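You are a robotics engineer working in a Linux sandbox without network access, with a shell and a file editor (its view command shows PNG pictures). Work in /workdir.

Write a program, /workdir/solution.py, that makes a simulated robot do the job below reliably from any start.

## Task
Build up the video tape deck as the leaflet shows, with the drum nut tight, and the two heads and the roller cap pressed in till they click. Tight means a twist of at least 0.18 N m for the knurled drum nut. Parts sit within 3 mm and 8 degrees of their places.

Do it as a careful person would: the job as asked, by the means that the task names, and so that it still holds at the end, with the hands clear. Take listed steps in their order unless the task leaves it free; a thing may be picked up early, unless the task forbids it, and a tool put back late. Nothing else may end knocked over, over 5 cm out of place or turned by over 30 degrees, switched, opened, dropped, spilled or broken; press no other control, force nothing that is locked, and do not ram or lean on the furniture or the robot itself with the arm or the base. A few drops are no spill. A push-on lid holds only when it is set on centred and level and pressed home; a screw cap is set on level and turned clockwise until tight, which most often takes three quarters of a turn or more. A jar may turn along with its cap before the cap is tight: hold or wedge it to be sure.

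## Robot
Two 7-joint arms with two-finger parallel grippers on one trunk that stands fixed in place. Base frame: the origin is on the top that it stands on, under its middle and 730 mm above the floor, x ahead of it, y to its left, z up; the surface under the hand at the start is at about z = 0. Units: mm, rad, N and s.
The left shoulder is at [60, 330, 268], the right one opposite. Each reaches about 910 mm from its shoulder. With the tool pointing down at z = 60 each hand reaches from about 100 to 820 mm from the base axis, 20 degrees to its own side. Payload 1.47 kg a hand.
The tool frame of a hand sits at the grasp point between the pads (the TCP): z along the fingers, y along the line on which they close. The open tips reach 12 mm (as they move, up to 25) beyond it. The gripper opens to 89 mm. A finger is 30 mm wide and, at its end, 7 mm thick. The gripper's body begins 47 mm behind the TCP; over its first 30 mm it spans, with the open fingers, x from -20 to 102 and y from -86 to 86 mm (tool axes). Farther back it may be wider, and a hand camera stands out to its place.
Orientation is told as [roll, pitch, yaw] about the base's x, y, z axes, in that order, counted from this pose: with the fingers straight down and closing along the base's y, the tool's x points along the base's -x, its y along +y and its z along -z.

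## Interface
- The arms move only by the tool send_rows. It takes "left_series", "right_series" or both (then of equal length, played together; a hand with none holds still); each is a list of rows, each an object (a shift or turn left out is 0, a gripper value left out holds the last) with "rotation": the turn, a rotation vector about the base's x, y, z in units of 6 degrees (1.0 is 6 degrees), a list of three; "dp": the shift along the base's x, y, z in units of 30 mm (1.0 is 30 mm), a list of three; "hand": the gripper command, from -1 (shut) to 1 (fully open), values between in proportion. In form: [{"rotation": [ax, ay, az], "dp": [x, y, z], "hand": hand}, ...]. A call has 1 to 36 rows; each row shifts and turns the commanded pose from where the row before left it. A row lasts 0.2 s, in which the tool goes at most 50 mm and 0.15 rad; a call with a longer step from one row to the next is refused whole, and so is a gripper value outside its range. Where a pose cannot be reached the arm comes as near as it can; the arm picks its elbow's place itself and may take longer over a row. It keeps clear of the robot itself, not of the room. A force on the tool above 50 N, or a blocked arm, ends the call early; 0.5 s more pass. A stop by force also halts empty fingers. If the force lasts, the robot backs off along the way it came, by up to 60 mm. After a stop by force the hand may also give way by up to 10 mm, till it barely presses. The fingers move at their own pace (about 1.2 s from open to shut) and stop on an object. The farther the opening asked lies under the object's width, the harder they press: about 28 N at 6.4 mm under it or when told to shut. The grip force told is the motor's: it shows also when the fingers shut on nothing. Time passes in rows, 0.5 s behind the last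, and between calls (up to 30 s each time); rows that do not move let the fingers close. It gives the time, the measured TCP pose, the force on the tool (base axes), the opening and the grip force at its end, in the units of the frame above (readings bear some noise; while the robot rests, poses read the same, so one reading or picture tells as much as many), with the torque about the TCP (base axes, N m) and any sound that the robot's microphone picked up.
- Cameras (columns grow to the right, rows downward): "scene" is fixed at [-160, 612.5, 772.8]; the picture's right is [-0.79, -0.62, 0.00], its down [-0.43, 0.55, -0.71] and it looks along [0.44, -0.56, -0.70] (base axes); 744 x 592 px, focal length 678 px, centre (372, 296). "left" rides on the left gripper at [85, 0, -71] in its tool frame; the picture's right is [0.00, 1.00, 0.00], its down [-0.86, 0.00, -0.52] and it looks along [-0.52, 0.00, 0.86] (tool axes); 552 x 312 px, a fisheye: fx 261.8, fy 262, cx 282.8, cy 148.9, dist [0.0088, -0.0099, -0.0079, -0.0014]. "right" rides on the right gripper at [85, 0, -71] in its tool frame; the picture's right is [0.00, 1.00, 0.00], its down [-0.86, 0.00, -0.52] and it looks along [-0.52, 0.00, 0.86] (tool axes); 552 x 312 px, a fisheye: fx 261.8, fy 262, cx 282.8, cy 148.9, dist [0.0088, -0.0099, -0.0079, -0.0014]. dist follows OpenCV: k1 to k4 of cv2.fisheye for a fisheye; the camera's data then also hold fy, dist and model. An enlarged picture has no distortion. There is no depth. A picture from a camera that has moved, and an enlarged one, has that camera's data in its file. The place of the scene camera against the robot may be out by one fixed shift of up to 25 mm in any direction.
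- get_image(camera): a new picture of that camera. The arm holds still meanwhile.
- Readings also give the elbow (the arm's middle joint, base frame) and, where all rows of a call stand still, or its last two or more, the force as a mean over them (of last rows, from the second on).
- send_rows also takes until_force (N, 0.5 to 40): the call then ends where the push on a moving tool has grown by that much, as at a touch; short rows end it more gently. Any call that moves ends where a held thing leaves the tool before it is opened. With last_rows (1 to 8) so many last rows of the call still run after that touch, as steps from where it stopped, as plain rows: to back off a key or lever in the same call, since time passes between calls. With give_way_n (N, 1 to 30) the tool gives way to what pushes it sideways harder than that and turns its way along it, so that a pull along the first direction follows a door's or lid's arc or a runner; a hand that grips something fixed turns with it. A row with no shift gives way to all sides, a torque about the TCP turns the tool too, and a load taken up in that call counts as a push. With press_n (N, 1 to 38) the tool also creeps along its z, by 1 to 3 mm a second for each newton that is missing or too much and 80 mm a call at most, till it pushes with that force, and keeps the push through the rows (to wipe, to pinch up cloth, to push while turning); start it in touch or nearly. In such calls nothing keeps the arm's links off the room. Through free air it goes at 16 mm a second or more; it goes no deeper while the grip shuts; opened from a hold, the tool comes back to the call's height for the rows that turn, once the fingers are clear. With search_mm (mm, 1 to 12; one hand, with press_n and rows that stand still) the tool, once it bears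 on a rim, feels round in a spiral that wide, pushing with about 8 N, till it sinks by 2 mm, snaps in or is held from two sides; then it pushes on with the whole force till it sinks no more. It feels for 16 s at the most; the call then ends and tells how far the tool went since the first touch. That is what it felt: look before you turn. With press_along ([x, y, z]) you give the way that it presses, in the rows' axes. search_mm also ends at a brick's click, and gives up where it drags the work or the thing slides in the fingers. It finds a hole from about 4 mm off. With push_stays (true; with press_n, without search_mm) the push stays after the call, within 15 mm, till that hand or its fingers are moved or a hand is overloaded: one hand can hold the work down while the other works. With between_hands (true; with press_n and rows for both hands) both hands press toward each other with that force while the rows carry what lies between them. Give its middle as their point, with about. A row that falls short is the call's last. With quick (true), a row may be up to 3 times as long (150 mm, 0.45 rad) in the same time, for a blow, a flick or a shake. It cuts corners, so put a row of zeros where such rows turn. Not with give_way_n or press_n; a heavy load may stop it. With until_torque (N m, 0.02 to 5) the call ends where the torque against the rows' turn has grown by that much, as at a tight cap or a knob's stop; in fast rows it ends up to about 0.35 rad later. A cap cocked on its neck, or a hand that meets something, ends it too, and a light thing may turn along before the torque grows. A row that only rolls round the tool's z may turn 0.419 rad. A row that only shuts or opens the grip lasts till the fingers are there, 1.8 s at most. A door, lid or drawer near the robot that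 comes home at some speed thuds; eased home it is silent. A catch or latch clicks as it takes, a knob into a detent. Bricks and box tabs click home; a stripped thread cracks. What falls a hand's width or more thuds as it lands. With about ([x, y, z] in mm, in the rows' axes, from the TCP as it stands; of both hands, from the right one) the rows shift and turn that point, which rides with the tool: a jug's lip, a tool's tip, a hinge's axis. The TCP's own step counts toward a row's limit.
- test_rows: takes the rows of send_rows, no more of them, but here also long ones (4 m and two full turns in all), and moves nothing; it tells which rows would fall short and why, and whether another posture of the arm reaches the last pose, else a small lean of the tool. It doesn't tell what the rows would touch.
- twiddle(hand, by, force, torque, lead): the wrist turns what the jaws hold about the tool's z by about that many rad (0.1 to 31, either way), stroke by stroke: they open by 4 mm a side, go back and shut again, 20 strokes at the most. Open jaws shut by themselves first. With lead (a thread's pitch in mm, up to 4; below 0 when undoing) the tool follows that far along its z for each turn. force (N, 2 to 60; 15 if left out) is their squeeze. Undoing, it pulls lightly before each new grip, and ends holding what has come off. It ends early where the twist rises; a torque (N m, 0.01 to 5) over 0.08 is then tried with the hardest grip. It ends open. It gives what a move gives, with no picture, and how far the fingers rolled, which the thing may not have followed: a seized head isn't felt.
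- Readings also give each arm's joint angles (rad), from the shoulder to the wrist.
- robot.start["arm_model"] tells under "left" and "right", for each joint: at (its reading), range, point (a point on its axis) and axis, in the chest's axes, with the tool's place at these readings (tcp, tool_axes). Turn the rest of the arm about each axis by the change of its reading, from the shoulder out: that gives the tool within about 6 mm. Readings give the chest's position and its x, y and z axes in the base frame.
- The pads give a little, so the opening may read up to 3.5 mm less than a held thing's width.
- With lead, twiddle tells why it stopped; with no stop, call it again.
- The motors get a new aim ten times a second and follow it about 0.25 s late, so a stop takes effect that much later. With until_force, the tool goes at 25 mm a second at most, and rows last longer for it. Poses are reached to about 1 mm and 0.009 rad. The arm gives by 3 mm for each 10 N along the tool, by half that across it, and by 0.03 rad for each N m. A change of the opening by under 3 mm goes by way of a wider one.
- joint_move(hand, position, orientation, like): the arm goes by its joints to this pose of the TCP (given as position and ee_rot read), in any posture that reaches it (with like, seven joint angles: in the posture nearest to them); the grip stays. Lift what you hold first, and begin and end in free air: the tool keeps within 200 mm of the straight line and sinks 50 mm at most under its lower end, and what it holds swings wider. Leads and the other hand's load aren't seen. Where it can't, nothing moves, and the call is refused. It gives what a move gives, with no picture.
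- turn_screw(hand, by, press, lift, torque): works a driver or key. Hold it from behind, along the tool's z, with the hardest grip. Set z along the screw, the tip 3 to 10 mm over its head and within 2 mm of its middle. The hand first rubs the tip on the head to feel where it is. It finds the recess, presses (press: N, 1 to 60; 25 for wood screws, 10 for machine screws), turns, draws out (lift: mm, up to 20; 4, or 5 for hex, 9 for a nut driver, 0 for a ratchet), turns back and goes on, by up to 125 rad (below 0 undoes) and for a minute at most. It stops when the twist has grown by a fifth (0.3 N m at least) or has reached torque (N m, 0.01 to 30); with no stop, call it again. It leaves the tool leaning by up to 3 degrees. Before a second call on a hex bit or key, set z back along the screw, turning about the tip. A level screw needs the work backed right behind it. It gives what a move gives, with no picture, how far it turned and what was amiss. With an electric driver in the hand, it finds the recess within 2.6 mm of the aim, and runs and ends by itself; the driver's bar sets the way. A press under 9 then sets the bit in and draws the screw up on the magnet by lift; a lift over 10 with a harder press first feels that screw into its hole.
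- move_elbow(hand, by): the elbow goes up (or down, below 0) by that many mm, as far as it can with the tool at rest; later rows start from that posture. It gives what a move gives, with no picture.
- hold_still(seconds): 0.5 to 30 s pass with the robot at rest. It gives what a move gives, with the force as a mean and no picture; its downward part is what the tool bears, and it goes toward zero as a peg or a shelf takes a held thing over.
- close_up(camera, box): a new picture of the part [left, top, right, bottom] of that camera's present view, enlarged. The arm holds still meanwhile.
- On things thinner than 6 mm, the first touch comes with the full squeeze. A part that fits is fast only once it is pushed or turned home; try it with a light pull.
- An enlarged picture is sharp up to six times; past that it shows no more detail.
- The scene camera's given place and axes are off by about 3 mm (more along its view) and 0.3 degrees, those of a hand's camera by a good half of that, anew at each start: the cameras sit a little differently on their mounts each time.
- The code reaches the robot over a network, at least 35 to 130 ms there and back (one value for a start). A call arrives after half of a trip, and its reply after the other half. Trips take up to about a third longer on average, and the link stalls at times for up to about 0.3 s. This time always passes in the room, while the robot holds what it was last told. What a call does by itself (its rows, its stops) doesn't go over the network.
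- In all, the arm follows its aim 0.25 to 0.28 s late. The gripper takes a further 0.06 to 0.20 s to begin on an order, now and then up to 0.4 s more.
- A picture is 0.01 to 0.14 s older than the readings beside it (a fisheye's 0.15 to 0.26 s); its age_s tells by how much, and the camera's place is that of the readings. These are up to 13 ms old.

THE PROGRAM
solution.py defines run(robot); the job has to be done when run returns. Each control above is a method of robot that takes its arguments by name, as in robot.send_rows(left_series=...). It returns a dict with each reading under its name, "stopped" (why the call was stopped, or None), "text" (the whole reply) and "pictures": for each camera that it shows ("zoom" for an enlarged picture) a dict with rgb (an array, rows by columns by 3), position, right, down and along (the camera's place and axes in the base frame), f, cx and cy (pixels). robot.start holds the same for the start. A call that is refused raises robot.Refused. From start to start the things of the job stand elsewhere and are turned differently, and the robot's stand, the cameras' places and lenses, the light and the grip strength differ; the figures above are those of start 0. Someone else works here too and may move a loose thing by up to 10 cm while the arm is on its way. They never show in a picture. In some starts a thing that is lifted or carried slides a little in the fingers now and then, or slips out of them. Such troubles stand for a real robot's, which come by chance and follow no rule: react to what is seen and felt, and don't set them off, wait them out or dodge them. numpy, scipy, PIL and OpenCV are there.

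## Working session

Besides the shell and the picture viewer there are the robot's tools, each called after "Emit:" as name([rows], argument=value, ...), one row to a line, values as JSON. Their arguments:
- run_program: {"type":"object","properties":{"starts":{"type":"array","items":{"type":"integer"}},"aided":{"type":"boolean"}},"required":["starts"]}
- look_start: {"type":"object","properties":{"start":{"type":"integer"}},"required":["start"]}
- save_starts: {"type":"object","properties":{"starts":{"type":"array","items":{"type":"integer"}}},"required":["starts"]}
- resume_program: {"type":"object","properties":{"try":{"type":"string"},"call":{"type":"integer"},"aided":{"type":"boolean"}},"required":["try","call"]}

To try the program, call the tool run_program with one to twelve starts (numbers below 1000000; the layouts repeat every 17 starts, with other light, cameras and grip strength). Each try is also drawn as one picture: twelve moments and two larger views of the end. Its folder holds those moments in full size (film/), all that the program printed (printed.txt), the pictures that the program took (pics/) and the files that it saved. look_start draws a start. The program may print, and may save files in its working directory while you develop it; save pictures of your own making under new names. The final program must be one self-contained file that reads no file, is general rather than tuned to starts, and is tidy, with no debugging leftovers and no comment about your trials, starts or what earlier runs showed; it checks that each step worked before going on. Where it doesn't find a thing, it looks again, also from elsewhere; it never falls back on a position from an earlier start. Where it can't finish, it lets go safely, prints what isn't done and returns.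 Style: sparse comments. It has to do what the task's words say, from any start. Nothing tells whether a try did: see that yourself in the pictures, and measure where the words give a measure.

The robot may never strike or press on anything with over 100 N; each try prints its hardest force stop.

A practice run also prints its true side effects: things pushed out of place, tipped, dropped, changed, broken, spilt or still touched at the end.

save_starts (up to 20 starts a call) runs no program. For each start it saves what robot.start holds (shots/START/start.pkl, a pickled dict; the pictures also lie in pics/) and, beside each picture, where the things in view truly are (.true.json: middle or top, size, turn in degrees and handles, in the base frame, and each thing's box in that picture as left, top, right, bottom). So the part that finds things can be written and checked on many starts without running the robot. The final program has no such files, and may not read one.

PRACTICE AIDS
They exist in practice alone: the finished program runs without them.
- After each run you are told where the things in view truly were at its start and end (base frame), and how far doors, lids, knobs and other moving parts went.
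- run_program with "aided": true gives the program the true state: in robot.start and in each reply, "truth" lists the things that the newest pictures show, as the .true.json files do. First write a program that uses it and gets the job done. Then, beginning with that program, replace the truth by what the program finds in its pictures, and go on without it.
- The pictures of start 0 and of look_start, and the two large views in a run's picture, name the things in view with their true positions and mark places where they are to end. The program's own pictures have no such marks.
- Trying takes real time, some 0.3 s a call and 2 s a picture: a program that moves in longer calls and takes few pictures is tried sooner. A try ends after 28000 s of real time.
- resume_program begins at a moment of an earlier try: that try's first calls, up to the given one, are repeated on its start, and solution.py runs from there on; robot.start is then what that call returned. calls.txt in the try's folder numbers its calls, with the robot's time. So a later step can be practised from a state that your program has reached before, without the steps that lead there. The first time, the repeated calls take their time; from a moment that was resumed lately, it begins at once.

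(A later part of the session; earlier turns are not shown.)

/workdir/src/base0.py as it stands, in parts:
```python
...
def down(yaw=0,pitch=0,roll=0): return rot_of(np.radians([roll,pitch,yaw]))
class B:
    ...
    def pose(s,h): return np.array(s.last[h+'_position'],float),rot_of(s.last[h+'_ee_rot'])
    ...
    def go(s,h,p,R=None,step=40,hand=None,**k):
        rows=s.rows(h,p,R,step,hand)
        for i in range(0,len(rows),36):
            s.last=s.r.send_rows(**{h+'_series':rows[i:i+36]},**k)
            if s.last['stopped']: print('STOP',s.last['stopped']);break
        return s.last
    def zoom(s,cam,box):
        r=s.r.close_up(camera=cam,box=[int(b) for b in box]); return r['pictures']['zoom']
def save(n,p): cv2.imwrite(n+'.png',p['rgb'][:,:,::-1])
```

View /workdir/out/m2.png

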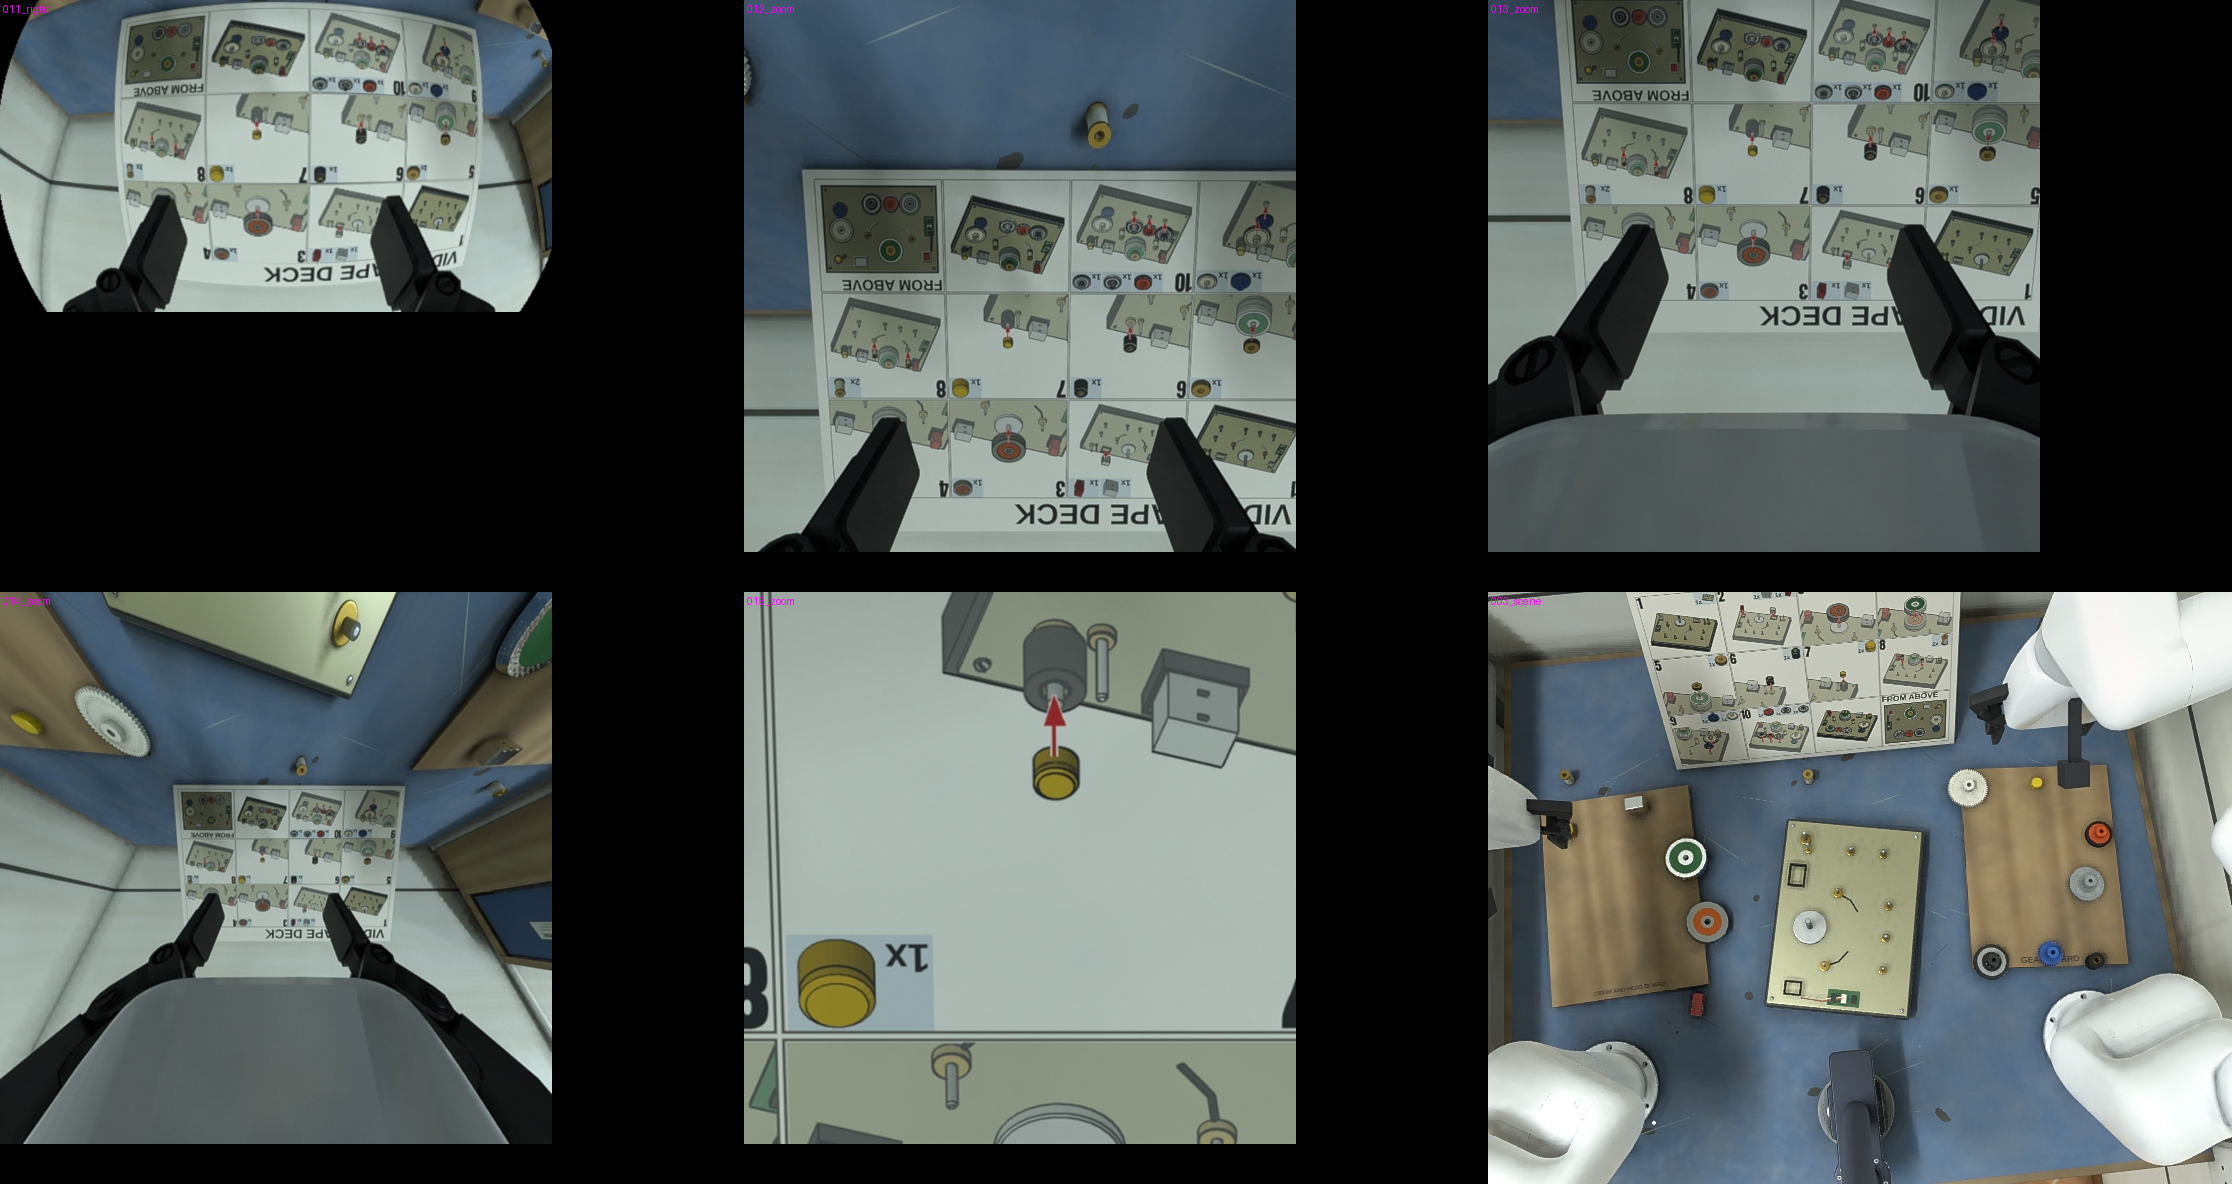

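```bash
cd /workdir; cat src/base0.py > solution.py; cat >> solution.py <<'E'
def cam_of(b,h):
    p,R=b.pose(h)
    return p+R@np.array([85,0,-71.]), R@np.array([[0,1,0],[-.857,0,-.516],[-.516,0,.857]]).T
def px(b,h,X):
    c,M=cam_of(b,h); v=M.T@(np.array(X)-c); r=np.hypot(v[0],v[1]); th=np.arctan2(r,v[2])
    return np.array([282.8,148.9])+262*th*v[:2]/r
def run(robot):
    b=B(robot)
    for j,(z) in enumerate([0,1]):
      r=b.go('right',[470,-20,230+z*70],down(0,-35-10*z))
      r=robot.get_image(camera='right')
      if z==0:
        for y0,y1 in [(10,100),(92,185)]:
          for x in [163,257,357,443]:
            h=52
            b.zoom('right',[x-h,max(0,(y0+y1)/2-h),x+h,max(0,(y0+y1)/2-h)+2*h])
      else:
          for x in [170,257,350,435]:
            h=52
            b.zoom('right',[x-h,130-h,x+h,130+h])
E
```

```text
(no output)
```

Emit:
resume_program(try="002_start11", call=2)

```text
start 11: the program ran to its end; ended at 8 s after 16 calls; force stops 0; side effects: none; picture: runs/003_start11/film.png
truly, at the start (base frame, mm): video tape deck middle [260.0, -13.0, 42.0], turned -12.0 degrees; large white gear middle [435.0, -212.0, 19.0], turned 67.0 degrees; small blue gear middle [178.0, -293.0, 19.0], turned -156.0 degrees; grey reel table middle [273.0, -361.0, 22.0], turned 91.0 degrees; black reel table middle [176.0, -209.0, 22.0], turned 83.0 degrees; orange clutch wheel middle [344.0, -391.0, 19.0], turned 150.0 degrees; dull lower drum middle [273.0, 184.0, 16.0], turned -133.0 degrees; green-topped head drum middle [370.0, 207.0, 17.0], turned 67.0 degrees; white guide roller middle [517.0, 379.0, 13.0], turned -4.0 degrees; white guide roller middle [478.0, 21.0, 13.0], turned -157.0 degrees; rubber pinch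 roller middle [161.0, -351.0, 20.0], turned -75.0 degrees; knurled drum nut middle [431.0, 382.0, 16.0], turned -88.0 degrees; red erase head middle [161.0, 205.0, 9.0], turned 80.0 degrees; silver sound head middle [457.0, 275.0, 24.0], turned -86.0 degrees; yellow roller cap middle [432.0, -314.0, 15.0], turned -174.0 degrees; tape deck leaflet middle [610.0, 7.0, 133.0], turned -90.0 degrees
truly, at the end (base frame, mm): video tape deck middle [260.0, -13.0, 42.0], turned -12.0 degrees; large white gear middle [435.0, -212.0, 19.0], turned 67.0 degrees; small blue gear middle [178.0, -293.0, 19.0], turned -156.0 degrees; grey reel table middle [273.0, -361.0, 22.0], turned 91.0 degrees; black reel table middle [176.0, -209.0, 22.0], turned 83.0 degrees; orange clutch wheel middle [344.0, -391.0, 19.0], turned 150.0 degrees; dull lower drum middle [273.0, 184.0, 16.0], turned -133.0 degrees; green-topped head drum middle [370.0, 207.0, 17.0], turned 67.0 degrees; white guide roller middle [517.0, 379.0, 13.0], turned -4.0 degrees; white guide roller middle [478.0, 21.0, 13.0], turned -157.0 degrees; rubber pinch roller middle [161.0, -351.0, 20.0], turned -75.0 degrees; knurled drum nut middle [431.0, 382.0, 16.0], turned -88.0 degrees; red erase head middle [161.0, 205.0, 9.0], turned 80.0 degrees; silver sound head middle [457.0, 275.0, 24.0], turned -86.0 degrees; yellow roller cap middle [432.0, -314.0, 15.0], turned -174.0 degrees; tape deck leaflet middle [610.0, 7.0, 133.0], turned -90.0 degrees
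```

```bash
cd /workdir/runs/003_start11/pics; ls; python3 -c "
from PIL import Image
import glob
fs=sorted(glob.glob('*zoom.png'))
W=Image.new('RGB',(552*4,552*3))
for k,f in enumerate(fs): W.paste(Image.open(f),(552*(k%4),552*(k//4)))
W.rotate(180).save('/workdir/out/leaflet.png')"
```

```text
005_right.json
005_right.png
006_zoom.json
006_zoom.png
007_zoom.json
007_zoom.png
008_zoom.json
008_zoom.png
009_zoom.json
009_zoom.png
010_zoom.json
010_zoom.png
011_zoom.json
011_zoom.png
012_zoom.json
012_zoom.png
013_zoom.json
013_zoom.png
015_right.json
015_right.png
016_zoom.json
016_zoom.png
017_zoom.json
017_zoom.png
018_zoom.json
018_zoom.png
019_zoom.json
019_zoom.png
```

View /workdir/out/leaflet.png

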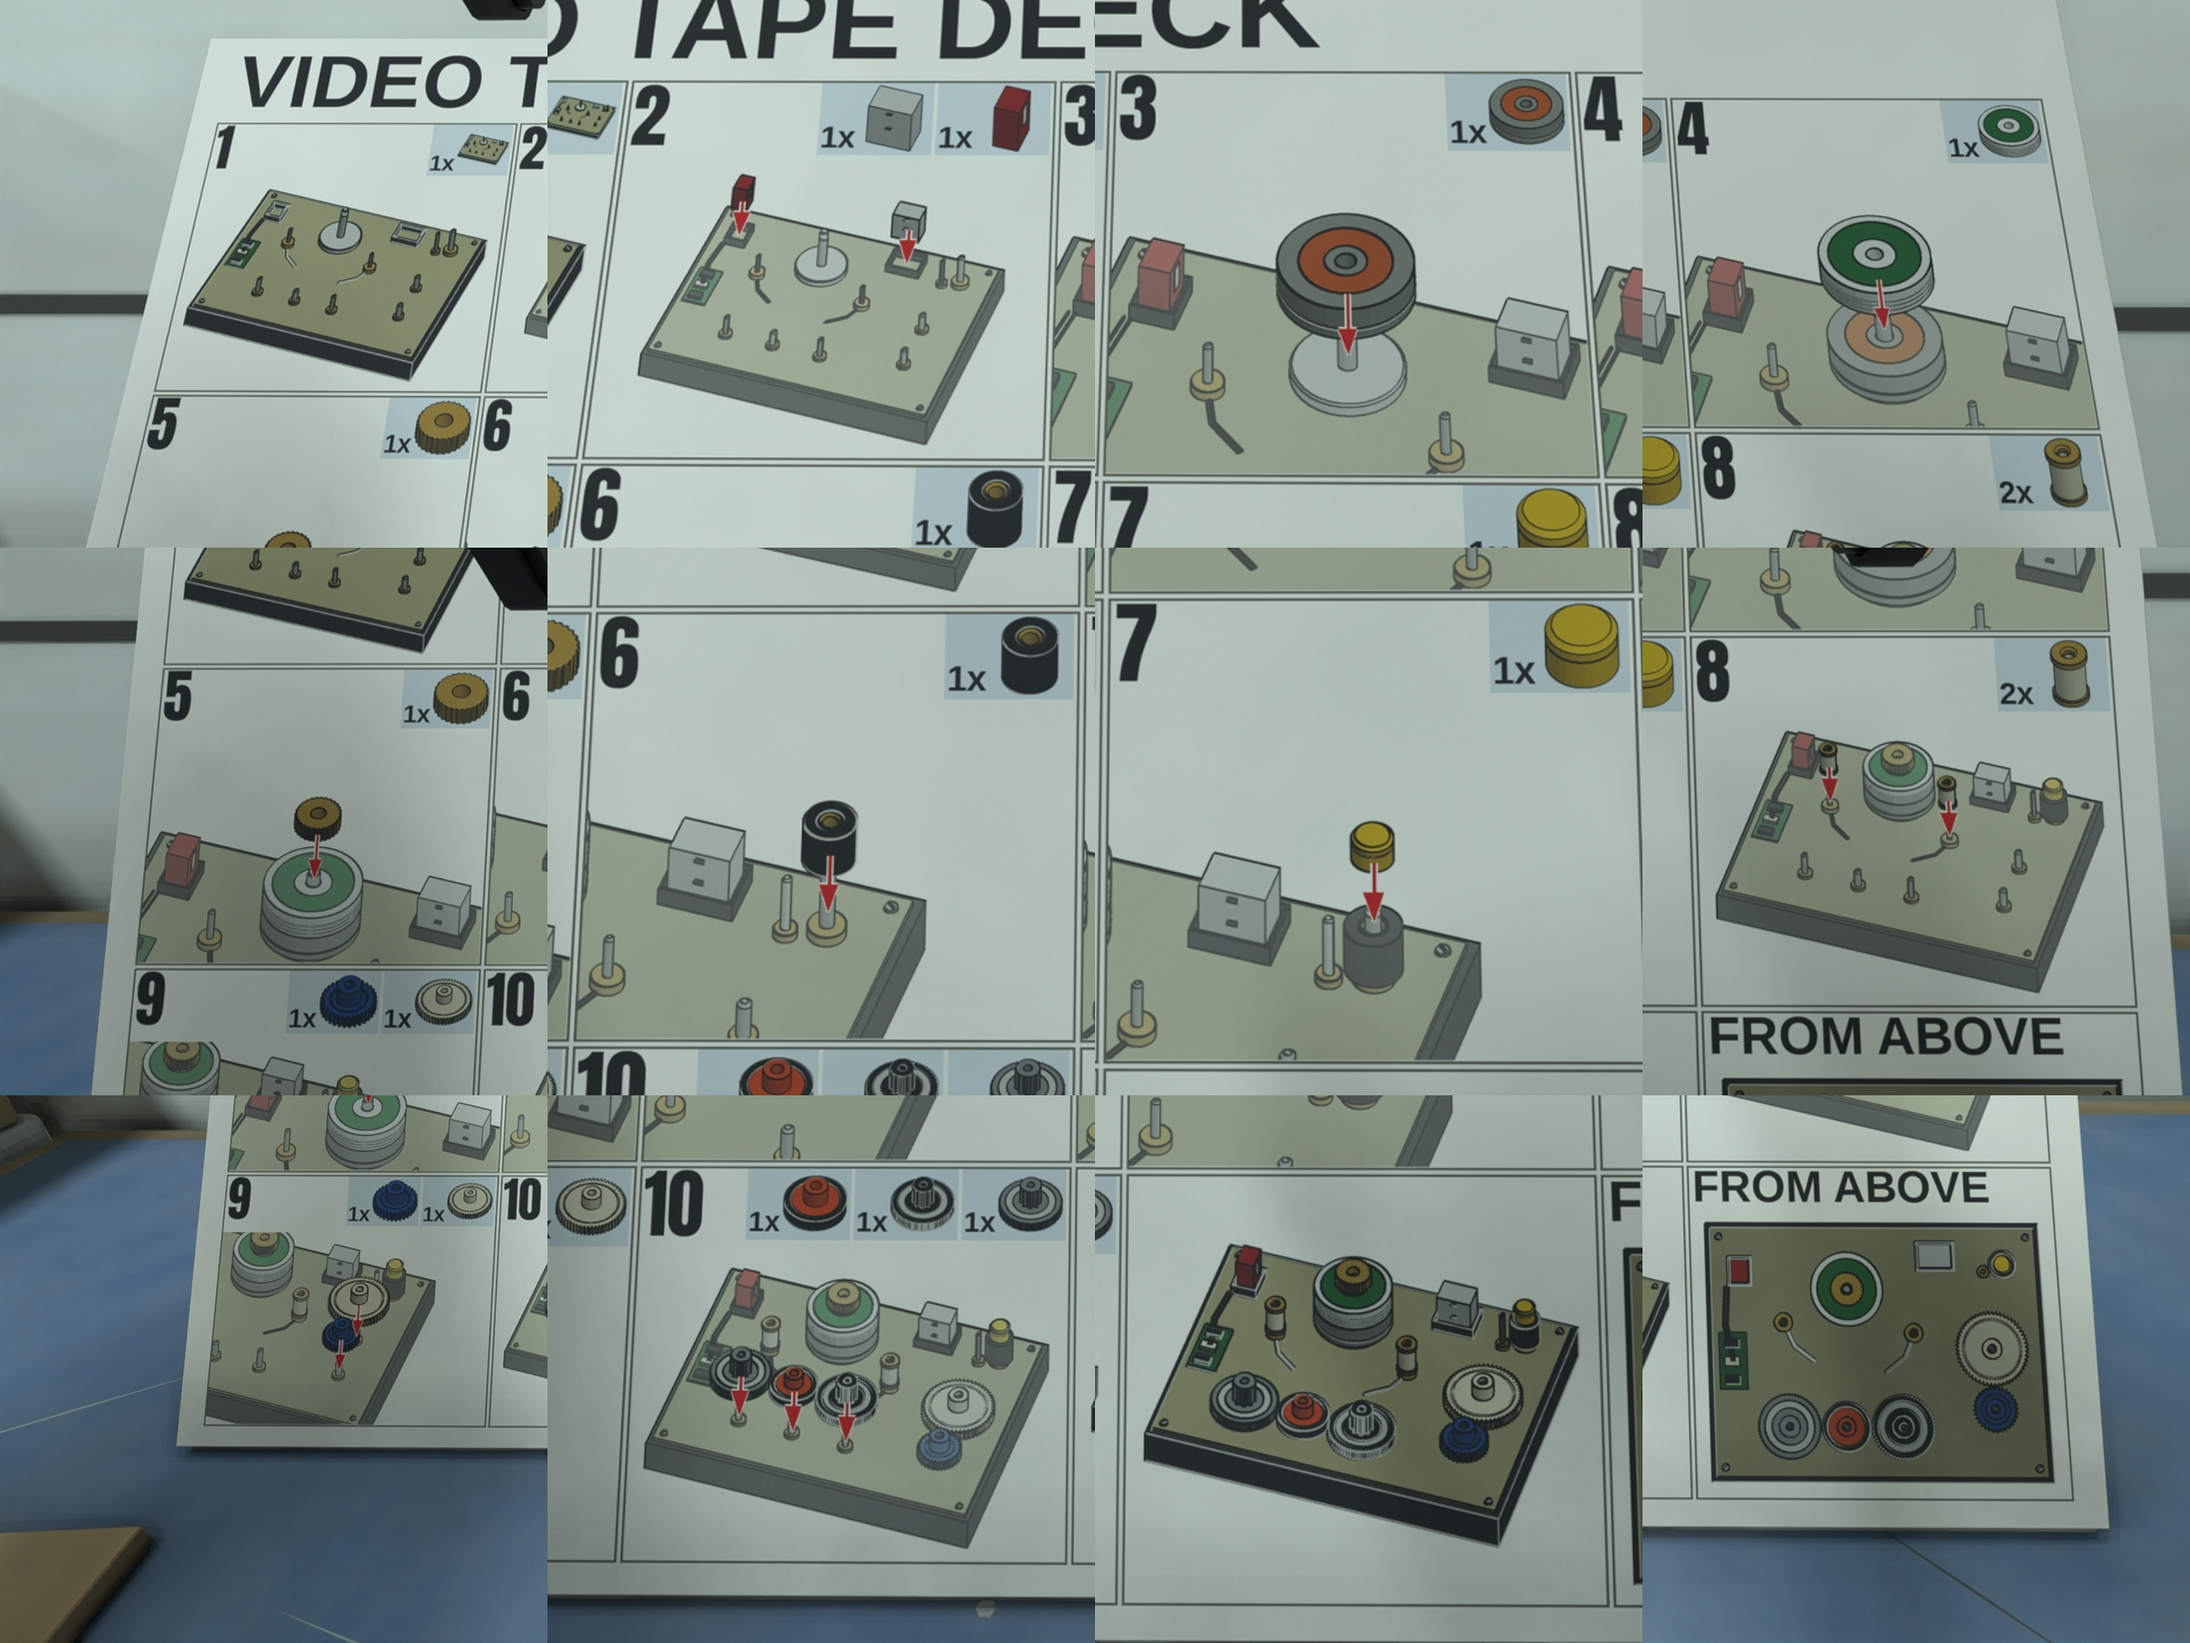

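```bash
cd /workdir; cat > tools/geo.py <<'E'
import numpy as np, cv2, pickle, json
def project(p,X):
    X=np.asarray(X,float); v=(X-np.array(p['position']))@np.array([p['right'],p['down'],p['along']]).T
    if p.get('model')=='fisheye':
        r=np.hypot(v[...,0],v[...,1])+1e-9; th=np.arctan2(r,v[...,2]); k=p['dist']
        td=th*(1+k[0]*th**2+k[1]*th**4+k[2]*th**6+k[3]*th**8)
        return np.stack([p['cx']+p['f']*td*v[...,0]/r,p['cy']+p['fy']*td*v[...,1]/r],-1)
    z=np.where(v[...,2]>1,v[...,2],1e-6)
    return np.stack([p['cx']+p['f']*v[...,0]/z,p['cy']+p['f']*v[...,1]/z],-1)
def load(f):
    f=f[:-4] if f.endswith('.png') else f
    p=json.load(open(f+'.json')); p={k:(np.array(v) if isinstance(v,list) else v) for k,v in p.items()}
    p['rgb']=cv2.imread(f+'.png')[:,:,::-1].copy(); return p
def ortho(p,x0,x1,y0,y1,z,s):
    xs=np.arange(x1,x0,-s); ys=np.arange(y1,y0,-s)
    X=np.stack([*np.meshgrid(xs,ys,indexing='ij'),np.full((len(xs),len(ys)),z)],-1)
    uv=project(p,X).astype(np.float32)
    return cv2.remap(p['rgb'],uv[...,0],uv[...,1],cv2.INTER_LINEAR)
E
cat > /tmp/a.py <<'E'
import sys; sys.path.insert(0,'tools')
from geo import *
ims=[]
for s in [1,2,3,4,5,7,8,9,10,11,12,13,14,15,16,0]:
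    p=load(f'shots/{s}/pics/000_scene')
    o=ortho(p,-200,900,-700,700,0,2.5)
    for y in range(-600,700,100): cv2.line(o,(int((700-y)/2.5),0),(int((700-y)/2.5),500),(255,255,0) if abs(y)==500 else (90,90,90),1)
    for x in range(-100,900,100): cv2.line(o,(0,int((900-x)/2.5)),(600,int((900-x)/2.5)),(255,255,0) if x in(0,500) else (90,90,90),1)
    cv2.putText(o,str(s),(5,25),0,1,(255,0,255),2)
    ims.append(o)
W=np.vstack([np.hstack(ims[i:i+4]) for i in range(0,16,4)])
cv2.imwrite('out/m.png',W[:,:,::-1])
E
python3 /tmp/a.py
```

```text
(no output)
```

View /workdir/out/m.png

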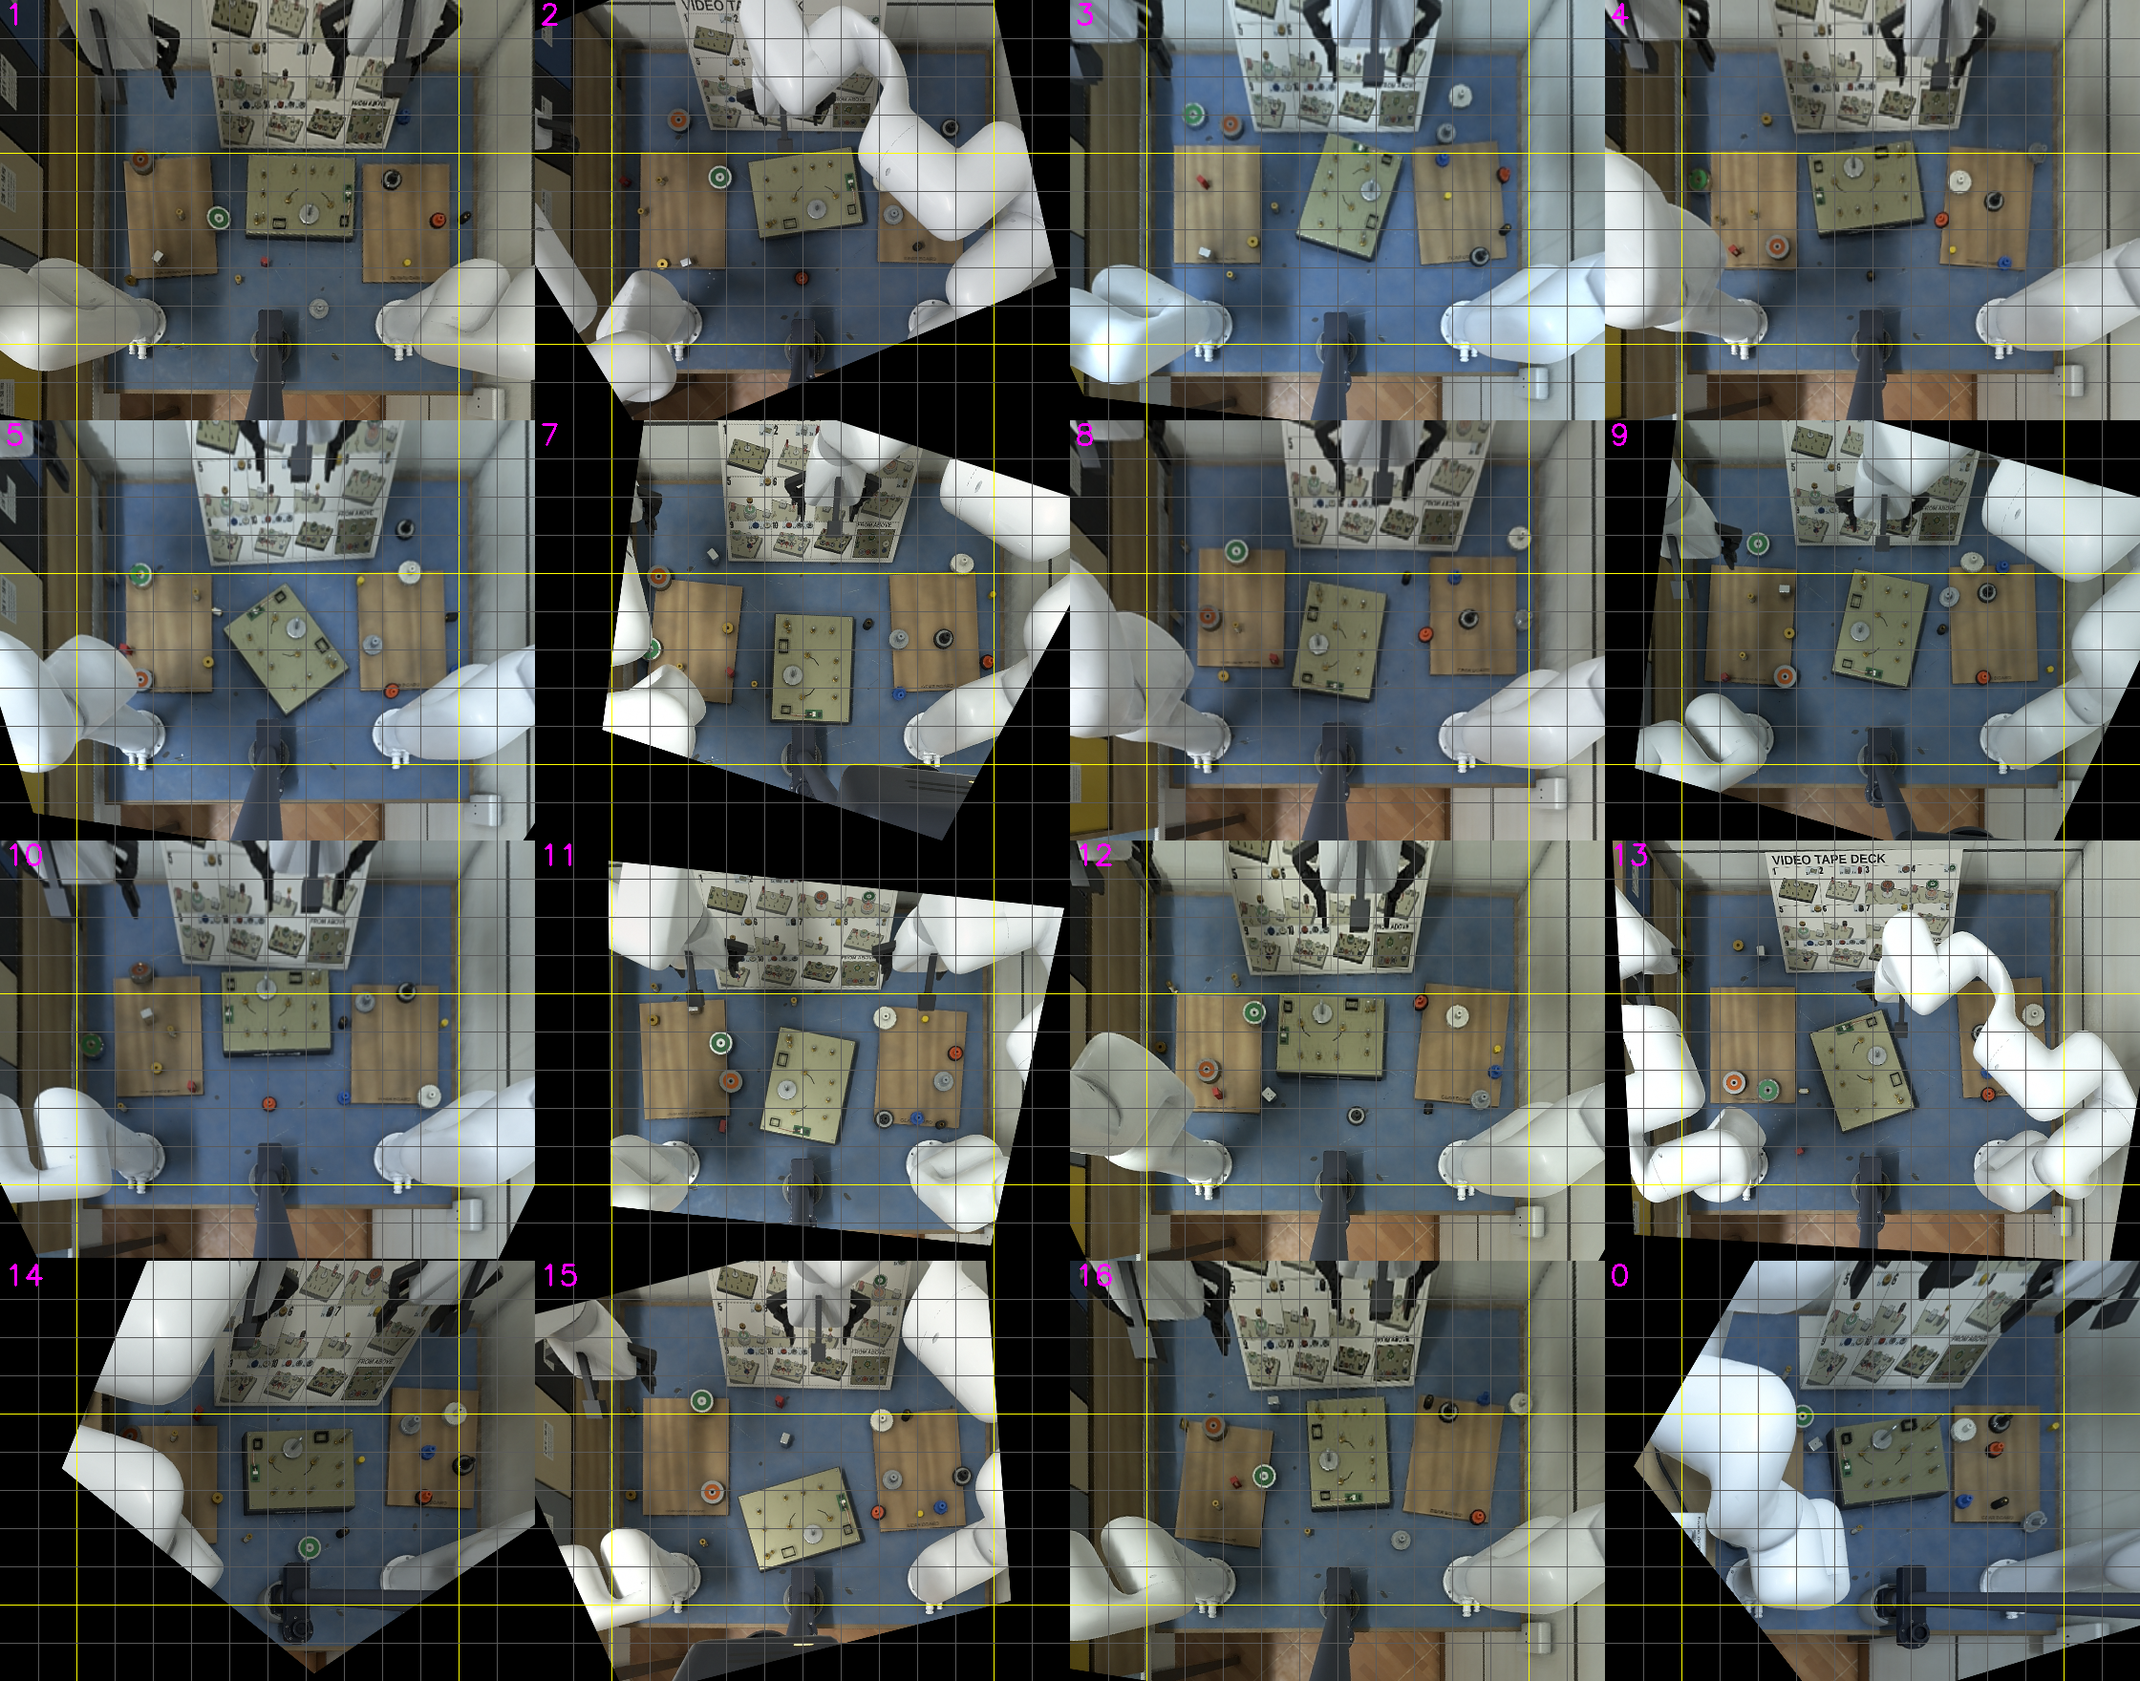

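```bash
cd /workdir; cat > /tmp/a.py <<'E'
import sys; sys.path.insert(0,'tools')
from geo import *
from scipy.spatial.transform import Rotation as Rot
np.set_printoptions(precision=3,suppress=True)
for s in [0,1,11]:
  d=pickle.load(open(f'shots/{s}/start.pkl','rb'))
  for h in ['left','right']:
    m=d['arm_model'][h]; P=np.array(m['point']);A=np.array(m['axis']);q=np.array(m['at'])
    tcp=np.array(m['tcp']);T=np.array(m['tool_axes']).T
    for j in range(7):
        R=Rot.from_rotvec(-q[j]*A[j]/np.linalg.norm(A[j])).as_matrix()
        P[j+1:]=(P[j+1:]-P[j])@R.T+P[j];A[j+1:]=A[j+1:]@R.T;tcp=R@(tcp-P[j])+P[j];T=R@T
    print(s,h,q-np.array(d[h+'_joint angles']));print(np.c_[P,A]);print(tcp,T.T.ravel())
E
python3 /tmp/a.py
```

```text
0 left [-0.     0.001  0.001 -0.001  0.    -0.    -0.001]
[[ 60.    330.      0.      0.      0.     -1.   ]
 [ 60.    330.      0.     -0.      1.      0.   ]
 [ 60.005 329.966 293.08    0.     -0.     -1.   ]
 [112.568 330.03  293.071  -0.      1.      0.   ]
 [ 35.088 330.031 635.514   0.      0.     -1.   ]
 [ 35.088 330.031 635.514  -0.      1.      0.   ]
 [-40.941 330.    732.476   0.      0.     -1.   ]]
[-40.95  329.983 882.276] [-1. -0. -0.  0. -1. -0. -0. -0.  1.]
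0 right [ 0.001 -0.     0.    -0.001 -0.     0.     0.001]
[[  60.    -330.       0.       0.       0.       1.   ]
 [  60.    -330.       0.       0.       1.       0.   ]
 [  59.983 -329.994  293.053   -0.      -0.       1.   ]
 [ 112.484 -330.016  293.06    -0.       1.      -0.   ]
 [  34.948 -330.027  635.539   -0.       0.       1.   ]
 [  34.948 -330.027  635.539   -0.       1.      -0.   ]
 [ -41.053 -330.057  732.531   -0.       0.       1.   ]]
[ -41.067 -330.053  882.331] [-1. -0. -0.  0. -1.  0. -0.  0.  1.]
1 left [ 0.     0.    -0.     0.     0.    -0.    -0.001]
[[ 60.    330.      0.      0.      0.     -1.   ]
 [ 60.    330.      0.      0.      1.      0.   ]
 [ 59.996 330.042 293.051   0.      0.     -1.   ]
 [112.537 329.97  292.99    0.      1.     -0.   ]
 [ 35.01  330.032 635.46   -0.     -0.     -1.   ]
 [ 35.01  330.032 635.46    0.      1.     -0.   ]
 [-40.999 330.059 732.46   -0.     -0.     -1.   ]]
[-40.998 330.08  882.26 ] [-1.  0.  0. -0. -1.  0.  0.  0.  1.]
1 right [ 0.001 -0.001  0.001 -0.     0.     0.     0.   ]
[[  60.    -330.       0.       0.       0.       1.   ]
 [  60.    -330.       0.      -0.       1.       0.   ]
 [  60.021 -330.035  293.021    0.       0.       1.   ]
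 [ 112.516 -329.993  293.08    -0.       1.       0.   ]
 [  35.006 -329.994  635.577   -0.      -0.       1.   ]
 [  35.006 -329.994  635.577   -0.       1.      -0.   ]
 [ -41.038 -329.954  732.659   -0.       0.       1.   ]]
[ -41.038 -329.868  882.459] [-1. -0. -0.  0. -1.  0. -0.  0.  1.]
11 left [ 0.     0.    -0.     0.001  0.001 -0.     0.   ]
[[ 60.    330.      0.      0.      0.     -1.   ]
 [ 60.    330.      0.      0.      1.      0.   ]
 [ 60.015 330.021 293.068  -0.      0.     -1.   ]
 [112.479 330.021 293.038  -0.      1.      0.   ]
 [ 35.002 329.986 635.581  -0.     -0.     -1.   ]
 [ 35.002 329.986 635.581  -0.      1.      0.   ]
 [-40.986 330.018 732.576  -0.      0.     -1.   ]]
[-40.967 330.011 882.376] [-1.  0.  0. -0. -1. -0.  0. -0.  1.]
11 right [ 0.001 -0.     0.001  0.     0.    -0.001  0.   ]
[[  60.    -330.       0.       0.       0.       1.   ]
 [  60.    -330.       0.       0.       1.       0.   ]
 [  59.947 -330.012  293.027    0.       0.       1.   ]
 [ 112.47  -329.994  293.072    0.       1.      -0.   ]
 [  34.983 -329.936  635.616   -0.       0.       1.   ]
 [  34.983 -329.936  635.616    0.       1.      -0.   ]
 [ -41.019 -330.003  732.62     0.       0.       1.   ]]
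[ -41.012 -329.991  882.42 ] [-1.  0.  0. -0. -1.  0.  0.  0.  1.]
```

```bash
cd /workdir; cat > tools/armov.py <<'E'
import sys; sys.path.insert(0,'tools')
from geo import *
from scipy.spatial.transform import Rotation as Rot
P0=np.array([[0,0,0],[0,0,0],[0,0,293],[52.5,0,293],[-25,0,635.5],[-25,0,635.5],[-101,0,732.5]])
def frames(q,h):
    sg=-1 if h=='left' else 1
    base=np.array([60,-330*sg,268.]); R=np.eye(3); t=base.copy(); out=[(R,t)]
    for j in range(7):
        a=np.array([0,0,sg]) if j%2==0 else np.array([0,1,0])
        r=Rot.from_rotvec(a*q[j]).as_matrix()
        t=t+R@(P0[j]-r@P0[j]); R=R@r; out.append((R,t))
    return out
def draw(p,d,balls,sc=2):
    im=cv2.resize(p['rgb'],None,fx=sc,fy=sc,interpolation=cv2.INTER_CUBIC)
    for h in ['left','right']:
        F=frames(d[h+'_joint angles'],h)
        for l,x,y,z,r in balls(h):
            X=F[l][0]@np.array([x,y,z])+F[l][1]
            dep=(X-p['position'])@p['along']
            if dep<60: continue
            u=(project(p,X))*sc
            col=[(0,0,0),(255,0,0),(0,160,0),(0,0,255),(255,0,255),(0,180,180),(255,128,0),(128,0,255)][l]
            cv2.circle(im,tuple(int(v) for v in u),max(2,int(r*p['f']/dep*sc)),col,1 if r else -1,cv2.LINE_AA)
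    return im
if __name__=='__main__':
    def balls(h):
        b=[(0,0,0,z,0) for z in range(-268,1,20)]+[(1,0,y,0,0) for y in range(0,121,20)]+[(2,0,0,z,0) for z in range(0,293,20)]+[(3,52.5,y,293,0) for y in range(0,141,20)]
        b+=[(4,-25,0,z,0) for z in range(293,636,20)]+[(5,-25,y,635.5,0) for y in range(0,101,20)]+[(6,-101,0,z,0) for z in range(635,883,20)]
        return b
    ims=[]
    for s in [2,13,15,3]:
        d=pickle.load(open(f'shots/{s}/start.pkl','rb')); ims.append(draw(d['pictures']['scene'],d,balls,1.5))
    cv2.imwrite('out/m.png',np.vstack([np.hstack(ims[:2]),np.hstack(ims[2:])])[:,:,::-1])
E
python3 tools/armov.py
```

```text
(no output)
```

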